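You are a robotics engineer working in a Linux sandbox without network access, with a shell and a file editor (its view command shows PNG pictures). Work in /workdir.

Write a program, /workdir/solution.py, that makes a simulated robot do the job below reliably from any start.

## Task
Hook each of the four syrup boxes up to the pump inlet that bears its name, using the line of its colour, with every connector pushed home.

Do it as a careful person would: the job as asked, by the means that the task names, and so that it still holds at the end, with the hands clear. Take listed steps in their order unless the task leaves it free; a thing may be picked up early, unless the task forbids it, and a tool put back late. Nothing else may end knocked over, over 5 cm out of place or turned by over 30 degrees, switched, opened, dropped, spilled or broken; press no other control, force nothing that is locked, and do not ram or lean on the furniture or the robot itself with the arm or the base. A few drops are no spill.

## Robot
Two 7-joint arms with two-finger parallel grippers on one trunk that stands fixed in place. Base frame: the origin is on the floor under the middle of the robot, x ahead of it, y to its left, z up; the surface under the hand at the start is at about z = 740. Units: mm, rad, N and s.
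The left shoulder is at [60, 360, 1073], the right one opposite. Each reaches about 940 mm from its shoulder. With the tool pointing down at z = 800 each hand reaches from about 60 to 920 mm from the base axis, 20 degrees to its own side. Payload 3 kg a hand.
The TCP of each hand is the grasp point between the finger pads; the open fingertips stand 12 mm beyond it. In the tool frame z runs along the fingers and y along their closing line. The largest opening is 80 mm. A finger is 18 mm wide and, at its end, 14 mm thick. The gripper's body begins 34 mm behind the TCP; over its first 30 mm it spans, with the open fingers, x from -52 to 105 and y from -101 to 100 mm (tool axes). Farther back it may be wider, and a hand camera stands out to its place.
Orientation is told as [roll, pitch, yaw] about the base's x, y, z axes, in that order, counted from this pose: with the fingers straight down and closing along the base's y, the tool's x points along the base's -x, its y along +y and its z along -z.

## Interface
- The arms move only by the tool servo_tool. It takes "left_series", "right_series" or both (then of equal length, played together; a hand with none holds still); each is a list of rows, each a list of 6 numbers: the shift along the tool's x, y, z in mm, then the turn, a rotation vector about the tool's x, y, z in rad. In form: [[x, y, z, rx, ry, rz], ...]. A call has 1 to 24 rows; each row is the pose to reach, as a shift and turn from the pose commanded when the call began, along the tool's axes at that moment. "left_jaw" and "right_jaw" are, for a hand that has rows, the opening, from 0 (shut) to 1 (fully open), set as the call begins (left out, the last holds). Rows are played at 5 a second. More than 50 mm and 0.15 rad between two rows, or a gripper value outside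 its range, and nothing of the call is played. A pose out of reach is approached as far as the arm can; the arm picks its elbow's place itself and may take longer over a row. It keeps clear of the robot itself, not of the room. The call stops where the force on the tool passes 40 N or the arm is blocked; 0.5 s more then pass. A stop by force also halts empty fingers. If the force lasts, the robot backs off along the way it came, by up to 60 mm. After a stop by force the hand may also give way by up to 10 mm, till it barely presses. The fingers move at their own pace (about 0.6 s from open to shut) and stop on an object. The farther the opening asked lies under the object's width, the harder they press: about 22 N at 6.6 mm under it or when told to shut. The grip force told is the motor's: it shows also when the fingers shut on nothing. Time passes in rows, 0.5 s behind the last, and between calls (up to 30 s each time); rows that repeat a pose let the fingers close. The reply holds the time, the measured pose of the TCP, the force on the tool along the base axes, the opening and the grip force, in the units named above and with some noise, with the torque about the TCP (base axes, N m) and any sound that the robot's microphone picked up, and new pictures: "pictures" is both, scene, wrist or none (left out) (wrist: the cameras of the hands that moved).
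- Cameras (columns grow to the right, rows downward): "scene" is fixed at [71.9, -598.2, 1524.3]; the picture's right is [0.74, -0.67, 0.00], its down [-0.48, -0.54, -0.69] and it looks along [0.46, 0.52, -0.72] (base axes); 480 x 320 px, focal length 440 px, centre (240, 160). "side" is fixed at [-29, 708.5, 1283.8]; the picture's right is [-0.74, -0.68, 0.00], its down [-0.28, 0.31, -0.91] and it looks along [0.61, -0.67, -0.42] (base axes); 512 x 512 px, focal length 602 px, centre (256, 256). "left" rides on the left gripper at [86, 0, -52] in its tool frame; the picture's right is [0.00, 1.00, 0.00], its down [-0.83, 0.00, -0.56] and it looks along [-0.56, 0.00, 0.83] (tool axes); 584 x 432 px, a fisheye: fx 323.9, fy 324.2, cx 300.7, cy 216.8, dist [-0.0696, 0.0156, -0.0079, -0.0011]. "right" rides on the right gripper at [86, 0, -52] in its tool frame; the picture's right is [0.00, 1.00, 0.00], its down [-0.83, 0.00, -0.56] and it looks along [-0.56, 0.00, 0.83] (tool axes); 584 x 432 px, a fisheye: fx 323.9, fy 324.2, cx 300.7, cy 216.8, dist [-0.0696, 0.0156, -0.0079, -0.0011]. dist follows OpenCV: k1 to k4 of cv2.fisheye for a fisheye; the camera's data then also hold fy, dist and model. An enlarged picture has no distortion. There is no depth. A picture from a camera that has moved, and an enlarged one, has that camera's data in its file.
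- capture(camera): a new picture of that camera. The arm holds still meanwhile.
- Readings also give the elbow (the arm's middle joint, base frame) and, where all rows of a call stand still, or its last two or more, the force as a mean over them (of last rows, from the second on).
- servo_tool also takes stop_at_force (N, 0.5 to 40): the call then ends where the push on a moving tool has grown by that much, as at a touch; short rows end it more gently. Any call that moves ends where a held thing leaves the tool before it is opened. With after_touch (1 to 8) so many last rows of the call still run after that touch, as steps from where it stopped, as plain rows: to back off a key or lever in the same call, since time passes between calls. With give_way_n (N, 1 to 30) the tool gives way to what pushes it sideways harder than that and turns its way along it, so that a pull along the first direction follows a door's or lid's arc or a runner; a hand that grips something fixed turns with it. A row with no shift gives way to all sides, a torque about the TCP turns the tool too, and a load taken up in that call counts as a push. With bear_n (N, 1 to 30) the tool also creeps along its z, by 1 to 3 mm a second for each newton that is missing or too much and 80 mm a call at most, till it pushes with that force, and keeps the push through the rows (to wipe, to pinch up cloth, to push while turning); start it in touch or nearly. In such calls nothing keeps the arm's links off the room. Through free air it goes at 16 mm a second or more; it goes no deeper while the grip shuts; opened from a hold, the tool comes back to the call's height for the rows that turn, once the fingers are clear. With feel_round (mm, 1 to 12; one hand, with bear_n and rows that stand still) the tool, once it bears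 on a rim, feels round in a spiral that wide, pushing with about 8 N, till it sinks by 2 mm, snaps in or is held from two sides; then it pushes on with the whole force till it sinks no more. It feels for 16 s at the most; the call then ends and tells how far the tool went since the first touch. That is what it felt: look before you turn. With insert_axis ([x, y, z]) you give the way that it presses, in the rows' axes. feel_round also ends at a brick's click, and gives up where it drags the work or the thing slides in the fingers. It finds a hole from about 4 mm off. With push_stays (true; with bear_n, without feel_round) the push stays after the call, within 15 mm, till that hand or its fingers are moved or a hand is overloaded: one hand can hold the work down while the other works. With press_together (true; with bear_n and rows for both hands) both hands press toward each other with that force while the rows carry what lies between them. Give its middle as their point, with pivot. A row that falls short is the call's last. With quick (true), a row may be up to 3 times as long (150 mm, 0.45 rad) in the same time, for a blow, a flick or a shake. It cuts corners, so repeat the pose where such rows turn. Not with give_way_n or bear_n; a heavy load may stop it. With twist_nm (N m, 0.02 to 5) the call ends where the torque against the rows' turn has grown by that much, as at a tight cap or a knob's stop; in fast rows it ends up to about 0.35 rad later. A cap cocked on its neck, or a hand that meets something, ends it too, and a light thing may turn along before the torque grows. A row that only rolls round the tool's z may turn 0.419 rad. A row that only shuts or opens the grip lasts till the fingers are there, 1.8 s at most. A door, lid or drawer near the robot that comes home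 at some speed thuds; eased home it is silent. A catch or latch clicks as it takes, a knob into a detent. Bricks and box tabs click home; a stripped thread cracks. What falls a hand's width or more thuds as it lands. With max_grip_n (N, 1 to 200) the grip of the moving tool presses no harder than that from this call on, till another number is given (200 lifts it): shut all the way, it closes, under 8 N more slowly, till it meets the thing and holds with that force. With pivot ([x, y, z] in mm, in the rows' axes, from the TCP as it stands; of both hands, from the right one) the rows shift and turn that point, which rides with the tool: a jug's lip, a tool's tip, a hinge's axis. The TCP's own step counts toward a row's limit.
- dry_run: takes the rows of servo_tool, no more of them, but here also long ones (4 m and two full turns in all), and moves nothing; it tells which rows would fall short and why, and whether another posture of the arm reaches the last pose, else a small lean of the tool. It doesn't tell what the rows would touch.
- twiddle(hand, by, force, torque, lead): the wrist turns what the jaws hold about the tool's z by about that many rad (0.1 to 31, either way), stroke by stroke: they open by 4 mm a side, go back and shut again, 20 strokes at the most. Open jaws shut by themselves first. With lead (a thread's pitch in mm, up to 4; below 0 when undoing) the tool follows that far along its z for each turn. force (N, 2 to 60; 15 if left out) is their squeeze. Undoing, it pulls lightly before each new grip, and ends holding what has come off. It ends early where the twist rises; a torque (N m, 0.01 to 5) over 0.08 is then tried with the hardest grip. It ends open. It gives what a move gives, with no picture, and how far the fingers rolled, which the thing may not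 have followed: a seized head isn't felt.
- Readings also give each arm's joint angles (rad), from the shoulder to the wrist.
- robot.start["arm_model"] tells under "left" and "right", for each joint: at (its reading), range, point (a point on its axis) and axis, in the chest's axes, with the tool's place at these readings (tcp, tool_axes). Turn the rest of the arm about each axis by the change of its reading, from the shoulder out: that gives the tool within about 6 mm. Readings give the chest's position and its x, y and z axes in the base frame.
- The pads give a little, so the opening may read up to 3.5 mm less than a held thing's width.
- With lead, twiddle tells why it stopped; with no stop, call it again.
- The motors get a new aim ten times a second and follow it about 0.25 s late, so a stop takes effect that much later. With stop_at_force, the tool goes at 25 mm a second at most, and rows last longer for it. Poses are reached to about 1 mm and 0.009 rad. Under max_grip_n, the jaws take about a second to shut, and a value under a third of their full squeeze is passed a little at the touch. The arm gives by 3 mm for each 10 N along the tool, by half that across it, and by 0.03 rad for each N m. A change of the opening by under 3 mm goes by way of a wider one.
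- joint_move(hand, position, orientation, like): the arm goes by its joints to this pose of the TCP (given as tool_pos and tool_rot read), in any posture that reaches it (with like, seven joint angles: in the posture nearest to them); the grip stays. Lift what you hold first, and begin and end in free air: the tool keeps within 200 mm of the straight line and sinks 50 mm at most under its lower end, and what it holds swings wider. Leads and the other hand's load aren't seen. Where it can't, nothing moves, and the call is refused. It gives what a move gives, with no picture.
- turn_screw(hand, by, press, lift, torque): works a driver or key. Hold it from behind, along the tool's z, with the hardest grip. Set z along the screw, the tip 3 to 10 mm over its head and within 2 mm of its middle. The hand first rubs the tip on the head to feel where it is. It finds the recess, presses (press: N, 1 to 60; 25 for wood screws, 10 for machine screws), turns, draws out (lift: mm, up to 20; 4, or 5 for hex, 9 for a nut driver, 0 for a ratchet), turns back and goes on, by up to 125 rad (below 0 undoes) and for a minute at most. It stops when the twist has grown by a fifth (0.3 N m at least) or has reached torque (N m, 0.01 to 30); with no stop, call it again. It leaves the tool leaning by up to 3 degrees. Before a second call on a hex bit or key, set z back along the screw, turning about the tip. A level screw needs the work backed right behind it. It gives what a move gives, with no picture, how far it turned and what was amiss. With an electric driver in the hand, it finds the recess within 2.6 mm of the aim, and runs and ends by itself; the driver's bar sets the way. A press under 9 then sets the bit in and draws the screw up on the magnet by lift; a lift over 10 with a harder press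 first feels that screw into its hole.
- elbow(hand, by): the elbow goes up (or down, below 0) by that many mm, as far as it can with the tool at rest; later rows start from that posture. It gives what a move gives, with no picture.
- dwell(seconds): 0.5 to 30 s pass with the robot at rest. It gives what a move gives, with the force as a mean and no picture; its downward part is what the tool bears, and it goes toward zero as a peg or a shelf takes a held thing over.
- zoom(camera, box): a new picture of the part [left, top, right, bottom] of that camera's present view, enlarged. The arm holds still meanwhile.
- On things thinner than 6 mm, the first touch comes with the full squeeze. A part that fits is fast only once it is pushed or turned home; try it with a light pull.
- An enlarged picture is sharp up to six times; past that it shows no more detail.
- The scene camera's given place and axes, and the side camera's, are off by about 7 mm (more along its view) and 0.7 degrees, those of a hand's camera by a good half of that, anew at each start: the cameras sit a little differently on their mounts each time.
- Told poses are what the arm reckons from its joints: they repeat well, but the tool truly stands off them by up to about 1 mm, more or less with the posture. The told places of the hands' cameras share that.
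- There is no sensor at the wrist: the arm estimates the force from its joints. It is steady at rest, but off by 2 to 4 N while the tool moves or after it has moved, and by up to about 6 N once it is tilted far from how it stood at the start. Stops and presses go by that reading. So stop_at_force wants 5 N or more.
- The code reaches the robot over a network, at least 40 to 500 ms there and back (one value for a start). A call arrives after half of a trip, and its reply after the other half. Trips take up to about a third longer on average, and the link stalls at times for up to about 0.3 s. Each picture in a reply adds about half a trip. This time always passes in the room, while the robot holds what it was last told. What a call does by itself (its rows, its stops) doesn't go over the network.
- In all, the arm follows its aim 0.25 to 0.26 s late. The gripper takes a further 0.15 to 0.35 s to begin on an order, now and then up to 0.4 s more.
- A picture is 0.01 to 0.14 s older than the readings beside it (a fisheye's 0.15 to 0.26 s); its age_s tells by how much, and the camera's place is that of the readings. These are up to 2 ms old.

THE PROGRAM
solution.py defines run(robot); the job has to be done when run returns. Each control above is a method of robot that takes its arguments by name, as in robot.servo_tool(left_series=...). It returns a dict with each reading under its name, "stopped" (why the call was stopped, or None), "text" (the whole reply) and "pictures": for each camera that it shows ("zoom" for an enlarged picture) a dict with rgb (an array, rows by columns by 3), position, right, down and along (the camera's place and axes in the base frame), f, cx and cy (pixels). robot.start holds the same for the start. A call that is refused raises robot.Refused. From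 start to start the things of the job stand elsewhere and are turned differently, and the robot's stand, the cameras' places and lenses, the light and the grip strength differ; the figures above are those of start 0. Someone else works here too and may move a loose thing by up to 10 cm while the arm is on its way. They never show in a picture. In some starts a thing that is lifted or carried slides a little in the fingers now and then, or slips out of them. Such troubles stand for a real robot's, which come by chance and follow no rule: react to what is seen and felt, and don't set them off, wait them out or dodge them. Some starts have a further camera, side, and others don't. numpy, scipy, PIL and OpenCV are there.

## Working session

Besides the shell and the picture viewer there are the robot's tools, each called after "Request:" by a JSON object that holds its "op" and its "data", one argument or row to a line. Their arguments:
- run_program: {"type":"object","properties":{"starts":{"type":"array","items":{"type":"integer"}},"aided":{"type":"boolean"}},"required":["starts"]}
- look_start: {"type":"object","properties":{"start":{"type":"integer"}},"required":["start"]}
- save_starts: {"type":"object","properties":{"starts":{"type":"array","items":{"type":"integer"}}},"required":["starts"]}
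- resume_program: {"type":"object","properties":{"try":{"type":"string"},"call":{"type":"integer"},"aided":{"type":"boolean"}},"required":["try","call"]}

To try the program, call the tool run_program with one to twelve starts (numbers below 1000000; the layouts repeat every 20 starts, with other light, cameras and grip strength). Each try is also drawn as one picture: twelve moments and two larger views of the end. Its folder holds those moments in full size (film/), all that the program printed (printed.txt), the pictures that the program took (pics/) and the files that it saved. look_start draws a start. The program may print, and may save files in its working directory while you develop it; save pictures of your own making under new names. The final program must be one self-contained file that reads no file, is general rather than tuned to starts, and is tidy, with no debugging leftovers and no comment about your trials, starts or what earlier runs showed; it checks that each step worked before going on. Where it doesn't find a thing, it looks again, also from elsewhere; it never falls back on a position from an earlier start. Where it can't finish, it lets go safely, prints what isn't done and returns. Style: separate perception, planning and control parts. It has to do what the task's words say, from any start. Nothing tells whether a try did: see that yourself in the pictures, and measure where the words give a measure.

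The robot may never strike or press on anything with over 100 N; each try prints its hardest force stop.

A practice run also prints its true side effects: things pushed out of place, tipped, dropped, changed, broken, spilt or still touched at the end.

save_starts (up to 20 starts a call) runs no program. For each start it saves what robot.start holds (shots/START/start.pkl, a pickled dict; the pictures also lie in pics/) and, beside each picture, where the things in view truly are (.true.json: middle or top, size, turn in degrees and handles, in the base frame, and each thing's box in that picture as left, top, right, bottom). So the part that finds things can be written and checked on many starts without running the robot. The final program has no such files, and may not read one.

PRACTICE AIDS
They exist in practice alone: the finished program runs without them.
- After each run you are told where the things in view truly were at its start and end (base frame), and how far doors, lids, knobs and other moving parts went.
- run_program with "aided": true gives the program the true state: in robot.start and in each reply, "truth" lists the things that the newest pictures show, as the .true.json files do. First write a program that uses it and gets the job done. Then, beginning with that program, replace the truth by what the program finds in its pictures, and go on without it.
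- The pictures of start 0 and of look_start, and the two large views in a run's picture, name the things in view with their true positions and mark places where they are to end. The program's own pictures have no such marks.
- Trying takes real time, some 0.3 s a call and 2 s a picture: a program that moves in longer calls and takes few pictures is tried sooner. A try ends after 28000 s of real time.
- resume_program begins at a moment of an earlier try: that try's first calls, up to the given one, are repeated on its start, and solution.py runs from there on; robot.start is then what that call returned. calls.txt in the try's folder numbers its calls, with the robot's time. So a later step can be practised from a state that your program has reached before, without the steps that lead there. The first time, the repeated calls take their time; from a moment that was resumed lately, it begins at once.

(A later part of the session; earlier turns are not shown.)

```bash
cd /workdir/dev; cat p6_control.py | sed -n 1,420p
```

```text
# ======================================================================================
# Control
# ======================================================================================

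MOST_ACTIONS = 55
MOST_GAP = 2.5
ASTRIDE_OPENING = 15.0


class Setback(Exception):
    """A step didn't work; the job looks again and plans anew."""


class Link:
    """The robot, with its latest readings and all that it has heard."""

    def __init__(self, robot):
        self.robot, self.readings, self.sounds = robot, dict(robot.start), []

    def note(self, reply):
        self.readings.update(reply)
        self.sounds.append(reply.get("heard") or "")
        return reply

    def listen(self):
        """Gives a function that tells whether a sound has been heard from now on."""
        first = len(self.sounds)
        return lambda sound: any(sound in heard for heard in self.sounds[first:])


class Hand:
    """One arm with its gripper and its camera."""

    ELBOW_UP = [0.0, -0.55, 0.0, 2.4, 0.0, 1.35, 0.0]

    def __init__(self, link, name):
        self.link, self.robot, self.name = link, link.robot, name
        self.first_picture, self.first_pose = self.robot.start["pictures"][name], self.pose
        self.mount, self.white = np.zeros(6), None

    def reading(self, what):
        return np.array(self.link.readings[f"{self.name}_{what}"], float)

    @property
    def pose(self):
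        turned = Rotation.from_euler("xyz", self.reading("tool_rot")).as_matrix()
        return Pose(self.reading("tool_pos"), turned @ TOOL_DOWN)

    @property
    def width(self):
        return float(self.reading("grip_width"))

    def is_at(self, pose, distance, angle):
        off = pose.inverse() @ self.pose
        return np.linalg.norm(off.p) < distance and np.linalg.norm(turn_of(off.R)) < angle

    def rows_to(self, poses):
        base = self.pose.inverse()
        return [np.r_[step.p, turn_of(step.R)].tolist() for step in (base @ pose for pose in poses)]

    def play(self, rows, opening=None, **options):
        if opening is not None:
            options[f"{self.name}_jaw"] = opening / 80.0
        try:
            return self.link.note(self.robot.servo_tool(**{f"{self.name}_series": rows}, **options))
        except self.robot.Refused as refusal:
            raise Setback(f"a move of the {self.name} hand was refused") from refusal

    def reaches(self, path):
        try:
            return "fall short" not in self.robot.dry_run(**{f"{self.name}_series": self.rows_to(path)})["text"]
        except self.robot.Refused:
            return False

    def follow(self, path, step=40.0, guard=None, opening=None, rest=0):
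        """Goes along a path; a touch of `guard` newtons, or not getting there, is a setback."""
        poses = steps_along(self.pose, path, step, 0.11)
        options = {"stop_at_force": guard} if guard else {}
        while poses:
            rows, reached, poses = self.rows_to(poses[:20]), poses[:20][-1], poses[20:]
            reply = self.play(rows + ([] if poses else rows[-1:] * rest), opening, **options)
            if reply["stopped"]:
                slipped = "left the tool" in reply["stopped"]
                raise Setback(f"the {self.name} hand {'lost its hold' if slipped else 'was held up on its way'}")
            if not self.is_at(reached, 15.0, 0.1):
                raise Setback(f"the {self.name} hand fell short")
            poses = steps_along(self.pose, poses[:1], 1.2 * step, 0.14) + poses[1:]

    def go_by(self, routes, rest=0):
        """Goes with care by the first of the routes that is in its reach."""
        route = next((route for route in routes if self.reaches(route)), None)
        if route is None:
            raise Setback(f"the {self.name} hand has no way to go")
        self.follow(route, guard=12.0, rest=rest)

    def carry(self, obstacles, goal, shape, heights, rest=0):
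        self.go_by(carry_routes(self.name, obstacles, self.pose, goal, shape, heights), rest)

    def settle(self, pose, guard=12.0):
        """Goes to a pose close by and takes out what it is off by."""
        for _ in range(3):
            self.follow([pose], step=8.0, guard=guard)
            if self.is_at(pose, 0.8, 0.01):
                break

    def creep(self, shift, step, limit=None):
        """Moves by a small shift, slowly, till the push grows by `limit`."""
        count = int(np.clip(np.ceil(np.linalg.norm(shift) / step), 1, 24))
        rows = [np.r_[self.pose.R.T @ shift * (k + 1) / count, 0, 0, 0].tolist() for k in range(count)]
        self.play(rows, **({"stop_at_force": limit} if limit else {}))

    def jerk(self, shift):
        self.play(self.rows_to([self.pose.shifted(shift)] * 2), quick=True)

    def feel_in(self, axis):
        """Presses what it holds along an axis, and feels round for the hole if it meets a rim."""
        self.play([[0.0] * 6] * 3, bear_n=13.0, feel_round=8.0, insert_axis=(self.pose.R.T @ axis).tolist())

    def grip(self, opening):
        self.play([[0.0] * 6] * 3, opening)
        return self.width

    def rise(self, z=CLEAR_Z):
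        """Goes up by whatever way the arm can; where a tube holds it back, it gives way to the pull."""
        for attempt in range(4):
            if self.pose.p[2] < z - 15.0:
                pull = self.reading("contact_force") * [1, 1, 0]
                give = 40.0 * unit(pull) if attempt and np.linalg.norm(pull) > 3.5 else 0.0
                with suppress(Setback):
                    self.go_by(ways_up(self.pose.shifted(give), z, SHOULDERS[self.name]))

    def view_of(self, picture):
        return View(picture, self.pose, self.mount, self.white, self.width)

    def look(self):
        return self.view_of(self.robot.capture(camera=self.name)["pictures"][self.name])

    def look_closely(self, point, radius):
        lens = View(self.first_picture, self.first_pose, self.mount)
        spot = self.first_pose.to_world(self.pose.to_local(point))
        size = np.array(lens.rgb.shape[1::-1])
        half = np.clip(radius / lens.mm_per_pixel(spot), 45.0, 140.0)
        centre = np.clip(lens.project(spot), half, size - half)
        box = [int(edge) for edge in np.r_[centre - half, centre + half]]
        return self.view_of(self.robot.zoom(camera=self.name, box=box)["pictures"]["zoom"])

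    def go_looking(self, pose):
        """Goes, open, toward a pose above everything on the table; a picture is of use from wherever it gets to."""
        with suppress(Setback):
            self.follow([pose], guard=12.0 if self.pose.p[2] < CLEAR_Z - 45.0 else None, opening=80.0, rest=3)

    def go_elbow_up(self, pose):
        """Goes to a pose high above the table, in the posture that leaves its joints the most play."""
        if self.is_at(pose, 5.0, 0.03):
            return
        self.rise(CLEAR_Z + 60.0)
        if self.pose.p[2] > CLEAR_Z - 45.0:
            turned = Rotation.from_matrix(pose.R @ TOOL_DOWN).as_euler("xyz")
            with suppress(self.robot.Refused):
                self.link.note(self.robot.joint_move(hand=self.name, position=pose.p.tolist(),
                                                     orientation=turned.tolist(), like=self.ELBOW_UP))
        self.go_looking(pose)


class Observer:
    """Keeps up with what is where, from the hands' cameras."""

    # The left camera's place, heading and lean (degrees); the right one's are their mirror image.
    SURVEY = [((330, 290, 1190), 0, -8), ((300, 400, 1030), -45, 12),
              ((270, 150, 1000), 0, 22), ((300, 0, 1030), 45, 12)]
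    FURTHER = [((330, 480, 1020), 10, 18), ((250, 330, 1010), 0, 22),
               ((400, 280, 1030), 35, 12), ((380, 20, 1020), 0, 15)]
    # The left camera's places for looking down on the table, counted from the pump's foot on the floor.
    LOOKOUTS = [(-275, 300, 1190), (-130, 200, 1190), (-200, 430, 1190), (-40, 320, 1170)]

    def __init__(self, hands):
        self.hands = hands
        self.ports, self.plugged, self.propped, self.area = {}, {}, [], None
        self.corrections, self.doubted = [], []

    def tour(self, hand, stops):
        views = []
        for place, yaw, lean in stops:
            side = SIDE[hand.name]
            hand.go_looking(camera_at(np.multiply(place, [1, side, 1]), side * np.radians(yaw), np.radians(lean)))
            view = hand.look()
            if hand.white is None:
                hand.white = view.white = table_colour(view)
            views.append(view)
        self.stand_by(hand)
        return views, [sighting for view in views for sighting in sight_ports(view)]

    @staticmethod
    def stand_by(hand):
        hand.go_elbow_up(camera_at([400.0, 380.0 * SIDE[hand.name], 1190.0], 0.0, 0.0))

    def survey(self):
        """Finds the ports, and from them how each camera sits on its hand."""
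        sightings = []
        for hand in self.hands:
            self.stand_by(hand)
        for hand in self.hands:
            hand.mount = np.zeros(6)
            views, seen = self.tour(hand, self.SURVEY)
            hand.mount = fit_mount(views, seen)
            sightings += [remounted(sighting, hand.mount) for sighting in seen]
        for stop, hand in product(self.FURTHER, self.hands):
            if min(len(agreeing(sightings, port)) for port in PORTS) < 2:
                sightings += self.tour(hand, [stop])[1]
        groups = {port: agreeing(sightings, port) for port in PORTS}
        self.ports.update({port: median_pose([s.pose for s in group]) for port, group in groups.items() if group})
        self.propped = propped_boxes(groups)

    @property
    def pump(self):
        return blocks_of(self.ports)[-1].face.p

    def park(self, hand, lookout=LOOKOUTS[0]):
        place = np.multiply(lookout, [1, SIDE[hand.name], 1]) + self.pump * [1, 1, 0]
        hand.go_elbow_up(camera_at(place, 0.0, np.radians(-8.0)))

    def nearest_hand(self, point):
        return self.hands[int(point[1] < self.pump[1])]

    def check_boxes(self, views):
        """Finds anew each box whose ring is no longer where it was."""
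        for port in BOXES:
            hand = self.nearest_hand(self.ports[port].p)
            ring = fit_ring(views[hand], self.ports[port])
            if not (ring and ring.support > 0.4 and apart(ring.pose, self.ports[port]) < 5.0):
                self.find_box(hand, port)
                self.park(hand)

    def find_box(self, hand, port):
        old = self.ports[port]
        for swing in np.radians([0.0, 25.0, -25.0]):
            yaw = 0.5 * old.yaw + swing
            hand.go_looking(camera_at(at_height(old, 1020.0).p - 280.0 * heading(yaw), yaw, np.radians(14.0)))
            view = hand.look()
            rings = [fit_ring(view, old)] + find_rings(view, old.p)
            rings = [ring for ring in rings if ring and ring.support > 0.5 and ring.port(hand.white) == port]
            if rings:
                found = max(rings, key=lambda ring: ring.support).pose
                self.ports[port] = old if port in self.plugged and apart(found, old) < 3.0 else found
                break

    def refine(self, hand, port):
        """Takes a port's place from close by; where the held tube hides too much of its ring, only checks it."""
        face = self.ports[port]
        view = hand.look_closely(face.p, 45.0)
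        ring = fit_ring(view, face, yaw_sigma=0.005)
        if ring and apart(ring.pose, face) < 10.0 and (ring.support > 0.6 or abs(ring.pose.yaw - face.yaw) < 0.03):
            self.ports[port] = ring.pose.along(np.clip(ring.pose.to_local(face.p)[0], -3.0, 3.0) / 2)
        elif not shows_ring(view, face, port.colour):
            raise Setback("the port is not where it was")

    def corrected(self, guess):
        """What closer looks have made of a connector that seems to lie so."""
        for seemed, found in self.corrections:
            if seemed.colour == guess.colour and apart(seemed.pose, guess.pose) < 6.0:
                guess = found
        return guess

    def forget(self, connector):
        self.corrections = [(seemed, found) for seemed, found in self.corrections
                            if seemed.colour != connector.colour or apart(seemed.pose, connector.pose) > 40.0]

    def loose_ends(self, colour, tops):
        """The connectors of a colour that aren't plugged in: the best of what looks like one."""
        seats = [seat(self.ports[port]) for port in self.plugged if port.colour == colour]
        found = []
        for hand, top in tops.items():
            for score, guess in top.connectors(colour):
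                seated = any(np.linalg.norm(top.view.at_height(s.p, LYING_Z) - guess.pose.p) < 22.0 for s in seats)
                if (guess.pose.p[1] - self.pump[1]) * SIDE[hand.name] > -10.0 and not seated:
                    known = self.corrected(guess)
                    doubts = sum(c.colour == colour and apart(c.pose, known.pose) < 12.0 for c in self.doubted)
                    found.append((score + 0.5 * (known is not guess) - 0.5 * doubts, known))
        ends = []
        for score, guess in sorted(found, key=lambda entry: -entry[0]):
            if score > LEAST_SCORE and all(apart(end.pose, guess.pose) > 20.0 for end in ends):
                ends.append(guess)
        return ends[:2 - len(seats)]

    def tube(self, colour, tops):
        seats = [seat(self.ports[port]) for port in self.plugged if port.colour == colour]
        parts = []
        for hand, top in tops.items():
            points = top.tube_points(colour)
            parts.append(tube_heights(top.view, points[(points[:, 1] - self.pump[1]) * SIDE[hand.name] > -10.0], seats))
        return np.vstack(parts)

    def scene(self, lookout):
        """What lies where now; each hand looks at its own half of the table."""
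        for hand in self.hands:
            self.park(hand, lookout)
        views = {hand: hand.look() for hand in self.hands}
        self.check_boxes(views)
        xs, outward = self.pump[0] + np.arange(-TABLE_BEFORE_PUMP, 100.0), np.arange(-70.0, TABLE_BESIDE_PUMP)
        tops = {hand: TopView(view, xs, np.sort(self.pump[1] + SIDE[hand.name] * outward), blocks_of(self.ports))
                for hand, view in views.items()}
        loose = [end for colour in COLOURS for end in self.loose_ends(colour, tops)]
        if self.area is None:
            places = np.array([c.pose.p[:2] for c in loose] + [pose.p[:2] for pose in self.ports.values()])
            self.area = np.array([places.min(0) - [0.0, 60.0], places.max(0) + [0.0, 60.0]])
        tubes = {colour: self.tube(colour, tops) for colour in COLOURS}
        return Scene(dict(self.ports), set(self.plugged), self.propped, loose, tubes, self.area)

    def confirm(self, hand, connector, grasp):
        """Looks at a connector from right above; gives the picture and the connector as that shows it."""
        hand.go_looking(overhead_pose(hand.name, connector.pose, grasp))
        view = hand.look_closely(connector.pose.p, 75.0)
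        found = find_again(view, connector, blocks_of(self.ports))
        if not found:
            self.forget(connector)
            self.doubted.append(connector)
            raise Setback(f"the {connector.colour} connector is not where it was")
        self.corrections.append((connector, found))
        if apart(found.pose, connector.pose) > 8.0 or abs(wrap(found.pose.yaw - connector.pose.yaw)) > 0.3:
            raise Setback(f"the {connector.colour} connector lies otherwise than it seemed to")
        return view, found

    def gap(self, hand, port):
        """How far a port's connector is seen to stand out from its seat, or None where the port is empty."""
        face, roll = self.ports[port], self.plugged[port].roll
        inward, there = np.sign(self.pump[1] - face.p[1]) * face.R[:, 1], False
        for aside in (0.0, 70.0):
            place = at_height(face.along(-25.0), 1110.0).p + aside * inward
            hand.go_elbow_up(camera_at(place, 0.5 * face.yaw, np.radians(-8.0)))
            view = hand.look_closely(seat(face).p, 50.0)
            gap = gap_to_seat(view, port, face, roll)
            if gap is not None:
                return gap
            there |= shows_colour(view, seat(face), port.colour)
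        return 0.0 if there else None


class Job:
    """Looks, picks the best action that a hand can reach, does it, and so on till all is plugged."""

    def __init__(self, robot):
        self.link = Link(robot)
        self.hands = [Hand(self.link, name) for name in HANDS]
        self.observer, self.planner = Observer(self.hands), Planner()
        self.skills = {Plug: self.plug, Shift: self.shift, Tug: self.shift, Drag: self.drag, Nudge: self.nudge}
        self.pressed = Counter()

    def run(self):
        self.observer.survey()
        if len(self.observer.ports) == len(PORTS):
            self.work()
        for hand in self.hands:
            self.observer.stand_by(hand)
        for port in PORTS:
            if port not in self.observer.plugged:
                print(f"Not done: the {SYRUPS[port.colour]} line is not in its {port.kind} port.")

    def work(self):
        """Acts till nothing is left to do; looks over the plugs then, and whenever one is heard to come out."""
        for _ in range(MOST_ACTIONS):
            heard = self.link.listen()
            acted = len(self.observer.plugged) < len(PORTS) and self.act()
            if (heard("pop") or not acted) and self.all_seated() and not acted:
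                return

    def act(self):
        """Does one action; looks from further places if it finds none. False if there is none at all."""
        for lookout in Observer.LOOKOUTS:
            scene = self.observer.scene(lookout)
            hand, action = self.choose(scene)
            if action:
                try:
                    self.skills[type(action)](hand, scene, action)
                    self.planner.note(action, worked=True)
                except Setback as setback:
                    print(f"Trying again: {setback}.")
                    self.planner.note(action, worked=False)
                hand.rise()
                self.observer.park(hand)
                if isinstance(action, Tug):
                    self.observer.survey()
                return True
        return False

    def choose(self, scene):
        for action in self.planner.actions(scene):
            hand, path = self.hands[HANDS.index(action.hand)], action.way(scene)
            self.make_room(hand, path)
            if hand.reaches(path + [at_height(path[-1], CLEAR_Z - 70.0)]):
                return hand, action
        return None, None

    def make_room(self, hand, path):
        """Takes the other hand out to its side if the path comes near it."""
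        other = next(other for other in self.hands if other is not hand)
        side = SIDE[other.name]
        if min(side * (other.pose.p[1] - pose.p[1]) for pose in path) < 300.0:
            other.go_elbow_up(camera_at([330.0, 620.0 * side, 1190.0], 0.0, 0.0))

    def hover(self, hand, scene, action, opening):
        """Brings the hand over a connector and finds exactly how that lies."""
        above, rough = self.observer.confirm(hand, action.connector, action.grasp)
        pick = rough.pose @ action.grasp
        if solids(scene, action.connector).clearance([pick], hand_shape(opening))[0] < 0.0:
            raise Setback(f"the hand has no room at the {rough.colour} connector")
        if not hand.reaches([at_height(pick, CLEAR_Z), pick]):
            raise Setback(f"the {hand.name} hand can't get down to the {rough.colour} connector")
        hand.follow([at_height(pick, CLEAR_Z)])
        hand.follow([pick.shifted(80.0 * UP)], guard=15.0, rest=3)
        self.observer.forget(rough)
        return exact_pose(above, hand.look_closely(rough.pose.p, 42.0), rough.pose)

    @staticmethod
    def lay_down(hand, obstacles, goal, shape):
        """Carries what the hand holds to a pose on the table, or failing that lowers it where it is."""
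        heights = goal.p[2] + np.array([32.0, 55.0, 80.0])
        heights = np.unique(np.maximum(heights, min(hand.pose.p[2], heights[-1])))
        try:
```

```bash
cd /workdir/dev; cat p6_control.py | sed -n 420,600p; cat x_dev.py
```

```text
        try:
            hand.carry(obstacles, goal.shifted(10.0 * UP), shape, heights)
        finally:
            if hand.width > 3.0:
                hand.creep((goal.p[2] + 0.5 - hand.pose.p[2]) * UP, 1.5, 7.0)

    def shift(self, hand, scene, action):
        lying = self.hover(hand, scene, action, PINCH_OPENING)
        pick = tilted_pose(lying.p, lying.yaw, np.clip(lying.pitch, -0.2, 0.2)) @ action.grasp
        obstacles, shape = solids(scene, action.connector), hand_shape(32.0, action.grasp)
        hand.follow([pick.shifted(20.0 * UP)], guard=12.0, opening=PINCH_OPENING)
        hand.settle(pick.shifted(9.0 * UP))
        hand.creep(-9.0 * UP, 1.5, 7.0)
        try:
            if not 27.0 < hand.grip(0.0) < 39.0:
                raise Setback(f"the fingers missed the {action.connector.colour} connector")
            if isinstance(action, Tug):
                with suppress(Setback):
                    hand.carry(obstacles, action.stroke[0], shape, action.stroke[0].p[2:])
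                    hand.jerk(action.stroke[1].p - action.stroke[0].p)
            self.lay_down(hand, obstacles, action.goal, shape)
        finally:
            hand.grip(PINCH_OPENING)

    def drag(self, hand, scene, action):
        self.observer.forget(self.observer.confirm(hand, action.connector, action.grasp)[1])
        _, above, pick = action.way_down()
        hand.follow([above], opening=TUBE_OPENING)
        hand.follow([pick.shifted(30.0 * UP)], guard=15.0)
        hand.settle(pick.shifted(12.0 * UP))
        hand.creep(-12.0 * UP, 1.5, 7.0)
        try:
            if not 2.0 < hand.grip(0.0) < 10.0:
                raise Setback(f"the fingers missed the {action.connector.colour} tube")
            self.lay_down(hand, solids(scene), action.goal, hand_shape(8.0))
        finally:
            hand.grip(TUBE_OPENING)

    def nudge(self, hand, scene, action):
        above, start, end, _ = action.way(scene)
        hand.follow([above], opening=0.0)
        hand.follow([start], guard=12.0)
        hand.creep(end.p - start.p + 4.0 * unit(end.p - start.p), 2.0, 30.0)
        hand.follow([start])

    def plug(self, hand, scene, action):
        grasp = self.take_by_collar(hand, scene, action)
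        try:
            self.carry_to_port(hand, scene, action, grasp)
            self.push_home(hand, action.port, action.roll, grasp)
            self.observer.plugged[action.port] = action
        except Setback:
            if hand.width > 3.0:
                goals = resting_places(scene, action.connector, action.port, {}, 15.0)[0] or [action.connector.pose]
                with suppress(Setback):
                    self.lay_down(hand, solids(scene, action.connector), goals[0] @ grasp, hand_shape(12.0, grasp))
            raise
        finally:
            self.release_collar(hand, grasp)

    def take_by_collar(self, hand, scene, action):
        """Shuts the fingers on the collar, up against the body; gives the tool's pose in the connector's frame."""
        lying = as_taken(self.hover(hand, scene, action, COLLAR_OPENING), lean_of(action.grasp))
        behind = above_table(lying.along(-5.0) @ action.grasp, hand_shape(COLLAR_OPENING))
        hand.follow([behind.shifted(30.0 * UP)], guard=12.0, opening=COLLAR_OPENING)
        hand.settle(behind.shifted(22.0 * UP))
        with suppress(Setback):
            hand.settle(behind, guard=8.0)
        if not hand.is_at(behind, 5.0, 0.05):
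            raise Setback(f"the fingers can't get down to the {action.connector.colour} connector's collar")
        hand.grip(ASTRIDE_OPENING)
        hand.creep(8.0 * heading(lying.yaw), 1.5, 8.0)
        if not 7.5 < hand.grip(0.0) < 11.5:
            self.release_collar(hand, action.grasp)
            raise Setback(f"the fingers missed the {action.connector.colour} connector's collar")
        return Pose(np.r_[action.grasp.p[:2], lying.to_local(hand.pose.p)[2]], action.grasp.R)

    @staticmethod
    def release_collar(hand, grasp):
        hand.grip(COLLAR_OPENING)
        held = hand.pose @ grasp.inverse()
        way_out = [held.along(-3.0), held.along(-5.0).shifted(30.0 * held.R[:, 2])]
        with suppress(Setback):
            hand.follow([pose @ grasp for pose in way_out], step=8.0, guard=15.0)

    def carry_to_port(self, hand, scene, action, grasp):
        """Brings the connector before its port, and takes the port's place from close by."""
        face = scene.ports[action.port]
        view_from = viewing_pose(seat(face, action.roll), grasp)
        obstacles, shape = solids(scene, action.connector), hand_shape(12.0, grasp)
        hand.carry(obstacles, view_from, shape, view_from.p[2:], rest=3)
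        if hand.width < 7.5:
            raise Setback(f"the {action.connector.colour} connector slipped")
        self.observer.refine(hand, action.port)

    def push_home(self, hand, port, roll, grasp):
        """Feels the spigot into the port and pushes till it clicks; draws it out again if it doesn't."""
        seated, heard = seat(self.observer.ports[port], roll), self.link.listen()
        axis = seated.R[:, 0]

        def missing():
            return ((seated @ grasp).p - hand.pose.p) @ axis

        hand.follow([seated.along(-SPIGOT_LENGTH - 12.0) @ grasp], guard=12.0)
        hand.settle(seated.along(-SPIGOT_LENGTH - 5.0) @ grasp)
        hand.feel_in(axis)
        for limit in (14.0, 18.0):
            if not heard("snap") and missing() < SPIGOT_LENGTH - 2.0:
                hand.creep((max(missing(), 0.0) + 3.5) * axis, 0.6, limit)
        if heard("snap") or missing() < SPIGOT_LENGTH / 2:
            self.press(hand, port, roll, grasp, 13.0 if heard("snap") else 22.0)
        if not heard("snap"):
            hand.grip(0.0)
            hand.creep((missing() - SPIGOT_LENGTH - 12.0) * axis, 2.0)
            raise Setback("the connector didn't click home")

    def press(self, hand, port, roll, grasp, force):
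        """Presses a connector flush, with the fingers loosely astride its collar; notes how deep the port's face is."""
        face = self.observer.ports[port]
        home = seat(face, roll) @ grasp
        missing = (home.p - hand.pose.p) @ face.R[:, 0]
        hand.grip(ASTRIDE_OPENING)
        with suppress(Setback):
            hand.follow([home.shifted(-(missing + 1.5) * face.R[:, 0])], step=2.0, guard=8.0)
        hand.creep((max(missing, 0.0) + 7.0) * face.R[:, 0], 0.6, force)
        self.observer.ports[port] = face.along((hand.pose.p - home.p) @ face.R[:, 0])

    def all_seated(self):
        """Looks at each plugged port from above; False if one was empty or had to be pressed home again."""
        faces, seated = self.observer.ports, True
        for hand in self.hands:
            self.observer.park(hand)
        for hand in self.hands:
            ports = [port for port in self.observer.plugged if self.observer.nearest_hand(faces[port].p) is hand]
            for port in sorted(ports, key=lambda port: faces[port].p[1]):
                self.make_room(hand, [faces[port]])
                seated &= self.check_seated(hand, port)
            self.observer.park(hand)
        return seated

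    def check_seated(self, hand, port):
        gap = self.observer.gap(hand, port)
        if gap is None:
            print(f"Trying again: the {port.colour} connector has come out of its {port.kind} port.")
            del self.observer.plugged[port]
            return False
        if gap > MOST_GAP and self.pressed[port] < 2:
            self.pressed[port] += 1
            self.press_again(hand, self.observer.plugged[port], gap)
            return False
        return True

    def press_again(self, hand, plug, gap):
        seated = seat(self.observer.ports[plug.port], plug.roll)
        behind = seated.along(-gap - 5.0) @ plug.grasp
        above = behind.shifted(30.0 * seated.R[:, 2])
        with suppress(Setback):
            hand.go_by([at_height(above, z), above] for z in (CLEAR_Z, CLEAR_Z - 35.0))
            hand.grip(COLLAR_OPENING)
            hand.settle(behind, guard=8.0)
            self.press(hand, plug.port, plug.roll, plug.grasp, 16.0)
            self.release_collar(hand, plug.grasp)
        hand.rise()


def run(robot):
    Job(robot).run()


# ---- dev logging (not part of the final program) ----
import pickle as _pk, traceback as _tb, time as _time
np.set_printoptions(precision=1, suppress=True, linewidth=200)
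_LOG = []; _LINES = []; _T = [0.0]
def _fmt(x):
    if isinstance(x, Pose): return 'P(%.1f %.1f %.1f y%.1f p%.1f r%.0f)' % (*x.p, np.degrees(x.yaw), np.degrees(x.pitch), np.degrees(np.arctan2(x.R[2, 1], x.R[2, 2])))
    if isinstance(x, Action): return '%s %s %s at %.0f %.0f y%.0f grasp y%.0f l%.0f cost %.0f ' % (type(x).__name__, x.hand, _fmt(x.port), *x.connector.pose.p[:2], np.degrees(x.connector.pose.yaw), np.degrees(facing(x.grasp)), -np.degrees(x.grasp.pitch), x.cost) + ('roll %.0f easy %d tube %.0f' % (np.degrees(x.roll), x.easy, x.tube_gap) if isinstance(x, Plug) else 'goal %.0f %.0f f%.0f l%.0f' % (*x.goal.p[:2], np.degrees(facing(x.goal)), -np.degrees(x.goal.pitch)) if isinstance(x, Shift) else '')
    if isinstance(x, Connector): return type(x).__name__ + '(' + ' '.join(_fmt(v) for v in vars(x).values()) + ')'
    if isinstance(x, Port): return x.kind + ':' + x.colour
    if isinstance(x, Ring): return 'Ring(%s s%.2f)' % (_fmt(x.pose), x.support)
    if isinstance(x, Hand): return x.name
    if isinstance(x, Scene): return 'Scene(' + '; '.join('%s %.0f %.0f y%.0f' % (c.colour, *c.pose.p[:2], np.degrees(c.pose.yaw)) for c in x.loose) + ')'
    if isinstance(x, (tuple, list)): return '[' + ' '.join(_fmt(v) for v in x[:8]) + ']'
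    if isinstance(x, View): return 'view'
    if isinstance(x, float): return '%.2f' % x
    return str(x)[:80]
def _note(*a): _LINES.append('%3d ' % len(_LOG) + ' '.join(str(x) for x in a))
def _true(rep):
    try:
        pic = rep['pictures']['zoom']; out = []
        for t in rep.get('truth') or []:
            if 'connector' in t['name']:
                c = np.array(t['centre']); d = c - pic['position']; z = d @ pic['along']
                u, v = pic['cx'] + pic['f'] * (d @ pic['right']) / z, pic['cy'] + pic['f'] * (d @ pic['down']) / z
                out.append((np.hypot(u - 292, v - 292), 'TRUE %s %s y%.0f' % (t['name'].split()[0], c, np.degrees(wrap(np.radians(t['yaw'] + 90))))))
        return min(out)[1] if out else ''
    except Exception as e: return repr(e) + str(rep.get('truth'))[:200]
class _Proxy:
    def __init__(s, r): s.r = r; s.start = r.start; s.Refused = r.Refused
    def __getattr__(s, name):
        def f(**kw):
            rep = getattr(s.r, name)(**kw)
            _LOG.append((name, kw, {k: ({c: {a: b for a, b in p.items() if a != 'rgb'} for c, p in v.items()} if k == 'pictures' else v) for k, v in rep.items()}))
            h = 'left' if 'left_series' in kw or kw.get('hand') == 'left' else 'right'
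            if name == 'dry_run': _note('  dry', h, rep['text'][:230])
            elif h + '_tool_pos' in rep:
                _note('  %s %s t%.0f n%d' % (name[:5], h[0], rep['time'], len(kw.get(h + '_series', []))), {k: (round(v, 2) if isinstance(v, float) else v) for k, v in kw.items() if 'series' not in k and k not in ('like', 'position', 'orientation', 'insert_axis')} or '', 'p', np.array(rep[h + '_tool_pos']), 'r', np.degrees(rep[h + '_tool_rot']), 'F', np.array(rep[h + '_contact_force']), 'w', rep[h + '_grip_width'], ('HEARD ' + str(rep['heard'])) if rep.get('heard') else '', ('STOP ' + rep['stopped'][:110]) if rep['stopped'] else '')
            else: _note('  ' + name, kw, _true(rep) if name == 'zoom' else '')
            return rep
        return f
def _trace(owner, name, show=lambda a: ''):
    f = getattr(owner, name) if owner else globals()[name]
    def g(*a, **k):
        try: r = f(*a, **k)
        except Setback as e: _note(name, 'SETBACK', e); raise
        _note(name, show(a), '->', _fmt(r)); return r
    setattr(owner, name, g) if owner else globals().__setitem__(name, g)
for _o, _n in ((Job, 'choose'), (Observer, 'scene'), (Job, 'plug'), (Job, 'shift'), (Job, 'nudge'), (Job, 'drag'), (Job, 'hover'), (Job, 'take_by_collar'), (None, 'find_again')): _trace(_o, _n)
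_trace(Observer, 'gap', lambda a: _fmt(a[2]))
_trace(None, 'shows_ring'); _trace(None, 'fit_mount'); _trace(Job, 'press_again')
_ph = Job.push_home
def _push_home(s, hand, port, roll, grasp):
    seated = seat(s.observer.ports[port], roll); _note('push_home', _fmt(seated), 'tool', _fmt(seated @ grasp)); return _ph(s, hand, port, roll, grasp)
Job.push_home = _push_home
_sv = Observer.survey
def _survey(s):
    r = _sv(s); _note('ports', '; '.join(_fmt(k) + ' ' + _fmt(v) for k, v in s.ports.items())); _note('propped', s.propped); return r
Observer.survey = _survey
_fb = Observer.find_box
def _find_box(s, hand, port):
    old = s.ports[port]; r = _fb(s, hand, port); _note('find_box', _fmt(port), _fmt(old), '->', _fmt(s.ports[port])); return r
Observer.find_box = _find_box
_HANDS = []
_hi = Hand.__init__
def _hand_init(s, *a): _hi(s, *a); _HANDS.append(s)
Hand.__init__ = _hand_init
_run = run
def run(robot):
    t0 = _time.time()
    try: _run(_Proxy(robot))
    except Exception:
        _note(_tb.format_exc()); print(_tb.format_exc()[-900:])
    finally:
        _note('real %.0f s, cpu %.0f s' % (_time.time() - t0, _time.process_time()))
        if True:
            _pk.dump(({k: v for k, v in robot.start.items() if k != 'pictures'}, _LOG, {h.name: (h.mount, h.white) for h in _HANDS}), open('log.pkl', 'wb')); open('trace.txt', 'w').write('\n'.join(_LINES) + '\n')
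```

```bash
cd /workdir/dev; cat p1_base.py p4_lines.py
```

```text
"""Hooks four syrup boxes up to the pump inlets of their colour with the lines that lie on the table."""
from collections import Counter, namedtuple
from contextlib import suppress
from dataclasses import dataclass, replace
from functools import cache, cached_property
from itertools import product

import cv2
import numpy as np
from scipy.ndimage import binary_fill_holes
from scipy.optimize import least_squares
from scipy.sparse.csgraph import dijkstra
from scipy.spatial.distance import cdist
from scipy.spatial.transform import Rotation

# ======================================================================================
# Shapes and frames (mm)
# ======================================================================================

SYRUPS = {"green": "lime", "brown": "tea", "red": "cola", "orange": "orange"}
COLOURS = tuple(SYRUPS)
Port = namedtuple("Port", "kind colour")
PORTS = [Port(kind, colour) for kind in ("pump", "box") for colour in COLOURS]
BOXES = [port for port in PORTS if port.kind == "box"]
HANDS = ("left", "right")
SIDE = {"left": 1.0, "right": -1.0}
UP = np.array([0.0, 0.0, 1.0])

TABLE_Z = 740.0
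PORT_Z = TABLE_Z + 50.0
RING_OUTER, RING_INNER = 20.0, 9.0
BOX_WIDTH, BOX_DEPTH, BOX_HEIGHT = 110.0, 170.0, 190.0
PUMP_WIDTH, PUMP_DEPTH, PUMP_HEIGHT = 250.0, 120.0, 132.0
TABLE_BEFORE_PUMP, TABLE_BESIDE_PUMP = 335.0, 585.0

# A connector's frame has its origin in the middle of the body and its x along the spigot.
BODY_HALF = np.array([15.8, 11.0, 11.0])
BODY_CORE, BODY_ROUNDING = np.array([10.5, 5.55, 6.2]), 5.3
SPIGOT_END, SPIGOT_RADIUS = 30.0, 4.5
SPIGOT_LENGTH = SPIGOT_END - BODY_HALF[0]
COLLAR_END, COLLAR_RADIUS = -28.0, 5.75
TUBE_RADIUS, LINE_LENGTH = 3.5, 590.0

TOOL_DOWN = np.diag([-1.0, 1.0, -1.0])
CAMERA_IN_TOOL = np.array([86.0, 0.0, -52.0])
SHOULDERS = {hand: np.array([60.0, 360.0 * SIDE[hand], 1073.0]) for hand in HANDS}
UPPER_ARM, FOREARM, FOREARM_KINK, WRIST_OFFSET, WRIST_LENGTH = 326.6, 392.8, 0.21, 88.0, 207.0


def unit(v):
    return v / np.linalg.norm(v, axis=-1, keepdims=True)


def turn(vector):
    return Rotation.from_rotvec(vector).as_matrix()


def turn_of(matrix):
    return Rotation.from_matrix(matrix).as_rotvec()


def heading(yaw):
    yaw = np.asarray(yaw, float)
    return np.stack([np.cos(yaw), np.sin(yaw), np.zeros_like(yaw)], -1)


def wrap(angle):
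    return (angle + np.pi) % (2 * np.pi) - np.pi


@dataclass
class Pose:
    p: np.ndarray
    R: np.ndarray

    def __matmul__(self, other):
        return Pose(self.p + self.R @ other.p, self.R @ other.R)

    def inverse(self):
        return Pose(-self.R.T @ self.p, self.R.T)

    def to_world(self, points):
        return np.asarray(points, float) @ self.R.T + self.p

    def to_local(self, points):
        return (np.asarray(points, float) - self.p) @ self.R

    def shifted(self, by):
        return Pose(self.p + by, self.R)

    def along(self, distance):
        return self.shifted(distance * self.R[:, 0])

    def towards(self, other, share):
        return Pose(self.p + share * (other.p - self.p), self.R @ turn(share * turn_of(self.R.T @ other.R)))

    @property
    def yaw(self):
        return float(np.arctan2(self.R[1, 0], self.R[0, 0]))

    @property
    def pitch(self):
        return float(np.arcsin(np.clip(self.R[2, 0], -1.0, 1.0)))


def level_pose(p, yaw):
    return Pose(np.array(p, float), turn(yaw * UP))


def tilted_pose(p, yaw, pitch, roll=0.0):
    return Pose(np.array(p, float), turn(yaw * UP) @ turn([0.0, -pitch, 0.0]) @ turn([roll, 0.0, 0.0]))


def at_height(pose, z):
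    return pose.shifted((z - pose.p[2]) * UP)


def apart(one, other):
    """The distance between two poses as seen from above."""
    return float(np.linalg.norm((one.p - other.p)[:2]))


def tool_axes(yaw, lean):
    """Fingers down, then leaned so that they point `lean` ahead along the heading `yaw`."""
    return turn(yaw * UP) @ turn([0.0, -lean, 0.0]) @ TOOL_DOWN


def grid_of(*axes):
    return np.stack(np.meshgrid(*axes, indexing="ij"), -1)


def seat(port_pose, roll=0.0):
    """The pose of a connector that is home in a port."""
    return port_pose @ tilted_pose([-BODY_HALF[0], 0.0, 0.0], 0.0, 0.0, roll)




# ---- Lines ---------------------------------------------------------------------------

LYING_Z = TABLE_Z + BODY_HALF[2]
LEAST_SCORE = 1.1


@dataclass(eq=False)
class Connector:
    colour: str
    pose: Pose


def line_colours(rgb, white):
    """For each pixel the index of the line's colour that it shows, or -1."""
    hue, purity, depth = hue_purity_depth(rgb, white)
    warm = (hue > -45) & (hue < 100)
    kinds = {"green": (hue >= 100) & (purity > 0.3), "brown": warm & (purity > 0.16) & (purity <= 0.62),
             "red": (hue > -45) & (hue < 30) & (purity > 0.62), "orange": warm & (hue >= 30) & (purity > 0.62)}
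    return np.select([kinds[colour] & (depth > 0.25) for colour in COLOURS], range(len(COLOURS)), -1)


class TopView:
    """The table as a picture shows it, laid out at one pixel a millimetre."""

    def __init__(self, view, xs, ys, blocks):
        self.view = view
        self.points = grid_of(xs, ys, LYING_Z)[:, :, 0]
        self.origin = self.points[0, 0, :2]
        pixels = view.project(self.points)
        hidden = np.zeros(pixels.shape[:2], np.uint8)
        for block in blocks:
            shadow = self.cells(view.at_height(corners_of(block, 3.0), LYING_Z))
            cv2.fillConvexPoly(hidden, cv2.convexHull(shadow[:, ::-1].astype(np.int32)), 1)
        seen = view.shows(pixels) & view.past_hand(self.points) & (hidden == 0)
        rgb = cv2.GaussianBlur(view.sample(pixels), (0, 0), 0.7)
        coarse = np.where(seen[..., None], rgb, view.white)[::4, ::4].astype(np.uint8)
        ground = cv2.resize(cv2.medianBlur(coarse, 17), rgb.shape[1::-1])
        self.colours = np.where(seen, line_colours(rgb, ground), -1)

    def cells(self, points):
        return np.rint(points[..., :2] - self.origin).astype(int)

    def read(self, image, points):
        cells = np.clip(self.cells(points), 0, np.array(image.shape) - 1)
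        return image[cells[..., 0], cells[..., 1]]

    def tube_points(self, colour):
        mask = (self.colours == COLOURS.index(colour)).astype(np.uint8)
        return self.points[cv2.morphologyEx(mask, cv2.MORPH_OPEN, np.ones((4, 4))) > 0]

    def connectors(self, colour):
        """Rough poses of what looks like a connector of this colour, each with a score."""
        mask = (self.colours == COLOURS.index(colour)).astype(np.uint8)
        glare = binary_fill_holes(mask) & (cv2.morphologyEx(mask, cv2.MORPH_CLOSE, np.ones((17, 17))) > 0)
        mask = (glare | (mask > 0)).astype(np.float32)
        filled = cv2.GaussianBlur(mask, (0, 0), 7.0)
        peaks = np.argwhere((filled == cv2.dilate(filled, np.ones((31, 31)))) & (filled > 0.55))
        body = grid_of(np.arange(-14.0, 15, 4), np.arange(-9.0, 10, 3), 0.0)
        flanks = grid_of(np.arange(-12.0, 13, 4), [-18.0, 18.0], 0.0)
        tail = grid_of(np.arange(-46.0, -32, 2), [-1.0, 1.0], 0.0)
        collar = grid_of([-26.0, -24.0], [-2.0, 2.0], 0.0)
        found = []
        for peak in peaks[np.argsort(-filled[tuple(peaks.T)])[:8]]:
            poses = [level_pose(self.points[tuple(peak)], yaw) for yaw in np.radians(np.arange(0, 360, 3))]
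            shares = [[self.read(mask, pose.to_world(part)).mean() for part in (body, flanks, tail, collar)]
                      for pose in poses]
            scores = np.array(shares) @ [1.5, -1.0, 1.0, -0.5]
            scores = (2 * scores + np.roll(scores, 1) + np.roll(scores, -1)) / 4
            found.append((scores.max(), Connector(colour, poses[int(np.argmax(scores))])))
        return found


def outline_of(view, pose):
    """Points of the body's sharp core whose rounding makes its outline, and their outward ways in the picture."""
    core = np.array(list(product((-1, 1), repeat=3))) * BODY_CORE
    pixels = view.project(pose.to_world(core))
    hull = cv2.convexHull(pixels.astype(np.float32), returnPoints=False)[:, 0]
    edges = pixels[np.roll(hull, -1)] - pixels[hull]
    outward = unit(edges[:, ::-1] * [1, -1])
    outward *= np.sign(np.sum(outward * (pixels[hull] - pixels.mean(0))))
    scale = view.mm_per_pixel(pose.p)
    points, normals = [], []
    for i, j, edge, normal, before in zip(hull, np.roll(hull, -1), edges, outward, np.roll(outward, 1, 0)):
        corner = np.linspace(0.0, 1.0, 2 + int(np.linalg.norm(normal - before) * BODY_ROUNDING))[1:-1]
        side = np.linspace(0.0, 1.0, 2 + int(np.linalg.norm(edge) * scale / 1.2))
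        points += [core[i]] * len(corner) + [core[i] + share * (core[j] - core[i]) for share in side]
        normals += [unit(before + share * (normal - before)) for share in corner] + [normal] * len(side)
    points, normals = np.array(points), np.array(normals)
    rim = outline_pixels(view, pose, points, normals)
    keep = view.shows(rim, 6)
    spigot, collar = (BODY_HALF[0], SPIGOT_END, SPIGOT_RADIUS), (-BODY_HALF[0], COLLAR_END - 12, COLLAR_RADIUS)
    for start, end, radius in (spigot, collar):
        axis = view.project(pose.to_world(np.outer(np.linspace(start, end, 12), [1, 0, 0])))
        keep &= np.linalg.norm(rim[:, None] - axis, axis=-1).min(1) * scale > radius + 1.0
    return points[keep], normals[keep]


def outline_pixels(view, pose, points, normals):
    world = pose.to_world(points)
    return view.project(world) + normals * BODY_ROUNDING * view.focal[0] / view.camera.to_local(world)[:, 2:]


def body_pixels(view, pose):
    points = grid_of(np.arange(-13.0, 14, 2), np.arange(-9.0, 10, 2), 4.0).reshape(-1, 3)
    return view.sample(view.project(pose.to_world(points)))


def outline_edges(view, pose, reach):
    """Where the body's colour ends near the outline that `pose` gives it, and how many points were tried."""
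    points, normals = outline_of(view, pose)
    rim = outline_pixels(view, pose, points, normals)
    offsets = np.linspace(-reach, reach, 25) / view.mm_per_pixel(pose.p)
    if len(points) < 20:
        return points[:0], normals[:0], rim[:0], 20
    inside = chroma(body_pixels(view, pose), view.white)
    own = unit(np.linalg.norm(inside, axis=1) @ inside + 1e-9)
    colours = chroma(view.sample(rim[:, None] + offsets[:, None] * normals[:, None], view.smoothed), view.white)
    alike = colours @ own
    unlike = np.linalg.norm(colours - alike[..., None] * own, axis=-1)
    plain = 0.5 * max(np.median(alike.max(1)), 0.3)
    place, height = step_along(-np.clip((alike - 2.0 * np.maximum(unlike - 0.15, 0)) / plain, 0, 1), offsets)
    good = height > 0.4
    return points[good], normals[good], (rim + place[:, None] * normals)[good], len(points)


def fit_body(views, guess, sigma):
    """The pose of a connector's body from its outline in enlarged pictures, and the share of that which fits.

    `sigma` tells how far the height, the pitch and the roll may be from those of the guess. The first
    of two pictures may be off sideways by a little.
    """
    def posed(x, view=None):
        return tilted_pose(x[:3] + np.r_[x[6:], 0.0] * (view is views[0] and len(views) > 1), *x[3:6])

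    def gaps(x):
        return np.concatenate([np.sum((outline_pixels(view, posed(x, view), points, normals) - edge) * normals, 1)
                               * view.mm_per_pixel(x[:3]) for view, (points, normals, edge, _) in zip(views, matches)])

    def misfit(x):
        gap = gaps(x)
        damped = np.sign(gap) * np.sqrt(np.log1p((gap / scale) ** 2)) * scale
        return np.r_[damped / 0.5, (x - start) / np.r_[20.0, 20.0, sigma[0], 0.5, sigma[1:], 0.6, 0.6]]

    x = start = np.r_[guess.p, guess.yaw, guess.pitch, np.arctan2(guess.R[2, 1], guess.R[2, 2]), 0.0, 0.0]
    for reach in (6.0, 4.0, 2.5, 1.5):
        matches, scale = [outline_edges(view, posed(x, view), reach) for view in views], 0.3 * reach
        x = least_squares(misfit, x, x_scale=[1, 1, 1, 0.05, 0.05, 0.05, 1, 1], max_nfev=15).x
    return posed(x), np.sum(np.abs(gaps(x)) < 0.6) / sum(match[-1] for match in matches)


def resting_height(pose):
    """The height at which a body so turned touches the table."""
    return TABLE_Z + BODY_ROUNDING + np.abs(pose.R[2]) @ (BODY_HALF - BODY_ROUNDING)


def shows_colour(view, pose, colour):
    return np.mean(line_colours(body_pixels(view, pose), view.white) == COLOURS.index(colour)) > 0.3


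def shows_ring(view, pose, colour):
    rgb = view.sample(view.project(pose.to_world(circle(14.5, np.arange(24) * np.pi / 12))))
    return np.mean(line_colours(rgb, view.white) == COLOURS.index(colour)) > 0.5


def find_again(view, connector, blocks):
    """The connector in a picture from nearly above it, or None where it isn't about where it was."""
    xs, ys = (centre + np.arange(-80.0, 81.0) for centre in connector.pose.p[:2])
    found = [(score, guess) for score, guess in TopView(view, xs, ys, blocks).connectors(connector.colour)
             if score > LEAST_SCORE and apart(guess.pose, connector.pose) < 25.0]
    if not found:
        return None
    guess = max(found, key=lambda entry: entry[0])[1]
    pose, support = fit_body([view], guess.pose, (0.02, 0.001, 0.3))
    return Connector(guess.colour, level_pose(pose.p, pose.yaw)) if support > 0.4 else None


def exact_pose(above, close, rough):
    """How a connector lies, from a picture from above and a slanting one; it may be propped up on a tube."""
    best, most = rough, 0.45
    for rise, roll in product((0.0, 5.0, 12.0, 20.0), (0.0, 0.5, -0.5)):
        if most < 0.8:
            guess = tilted_pose(above.at_height(rough.p, LYING_Z + rise), rough.yaw, 0.0, roll)
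            pose, support = fit_body([above, close], guess, (5.0, 0.15, 0.3))
            if support > most and pose.p[2] > resting_height(pose) - 3.5:
                best, most = pose, support + 0.03
    if best is not rough and best.p[2] < LYING_Z + 2.5:
        flat, support = fit_body([above, close], level_pose([*best.p[:2], LYING_Z], best.yaw), (0.02, 0.001, 0.001))
        if support > most - 0.25:
            return flat
    return at_height(best, max(best.p[2], resting_height(best)))


def gap_to_seat(view, port, port_pose, roll):
    """How far a port's connector stands out from its seat in a picture from above, or None where that doesn't show."""
    guesses = [seat(port_pose, roll + twist).along(-out) for out in (1.0, 7.0) for twist in (-0.3, 0.0, 0.3)]
    pose, support = max((fit_body([view], guess, (0.3, 0.02, 0.3)) for guess in guesses), key=lambda fit: fit[1])
    off = seat(port_pose).to_local(pose.p)
    return -off[0] if support > 0.4 and abs(off[1]) < 6.0 and shows_colour(view, pose, port.colour) else None


def tube_heights(view, points, seats):
    """Puts points of a tube where they are on their lines of sight: it hangs from its plugged ends."""
    levels = np.arange(PORT_Z, TABLE_Z + TUBE_RADIUS, -4.2)
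    placed = view.at_height(points, levels[-1])
    collars = np.reshape([pose.along(COLLAR_END).p[:2] for pose in seats], (-1, 1, 2))
    for z in levels[-2::-1]:
        trial = view.at_height(points, z)
        distance = np.linalg.norm(trial[:, :2] - collars, axis=-1).min(0, initial=np.inf)
        raised = hanging_height(distance) >= z - 2.1
        placed[raised] = trial[raised]
    return placed


def hanging_height(distance):
    """Height of a tube at this distance from its plugged end."""
    share = np.clip(distance / 150.0, 0.0, 1.0)
    return PORT_Z - (PORT_Z - TABLE_Z - TUBE_RADIUS) * share * share * (3 - 2 * share)


@dataclass
class Scene:
    ports: dict
    plugged: set
    propped: list
    loose: list
    tubes: dict
    area: np.ndarray
```

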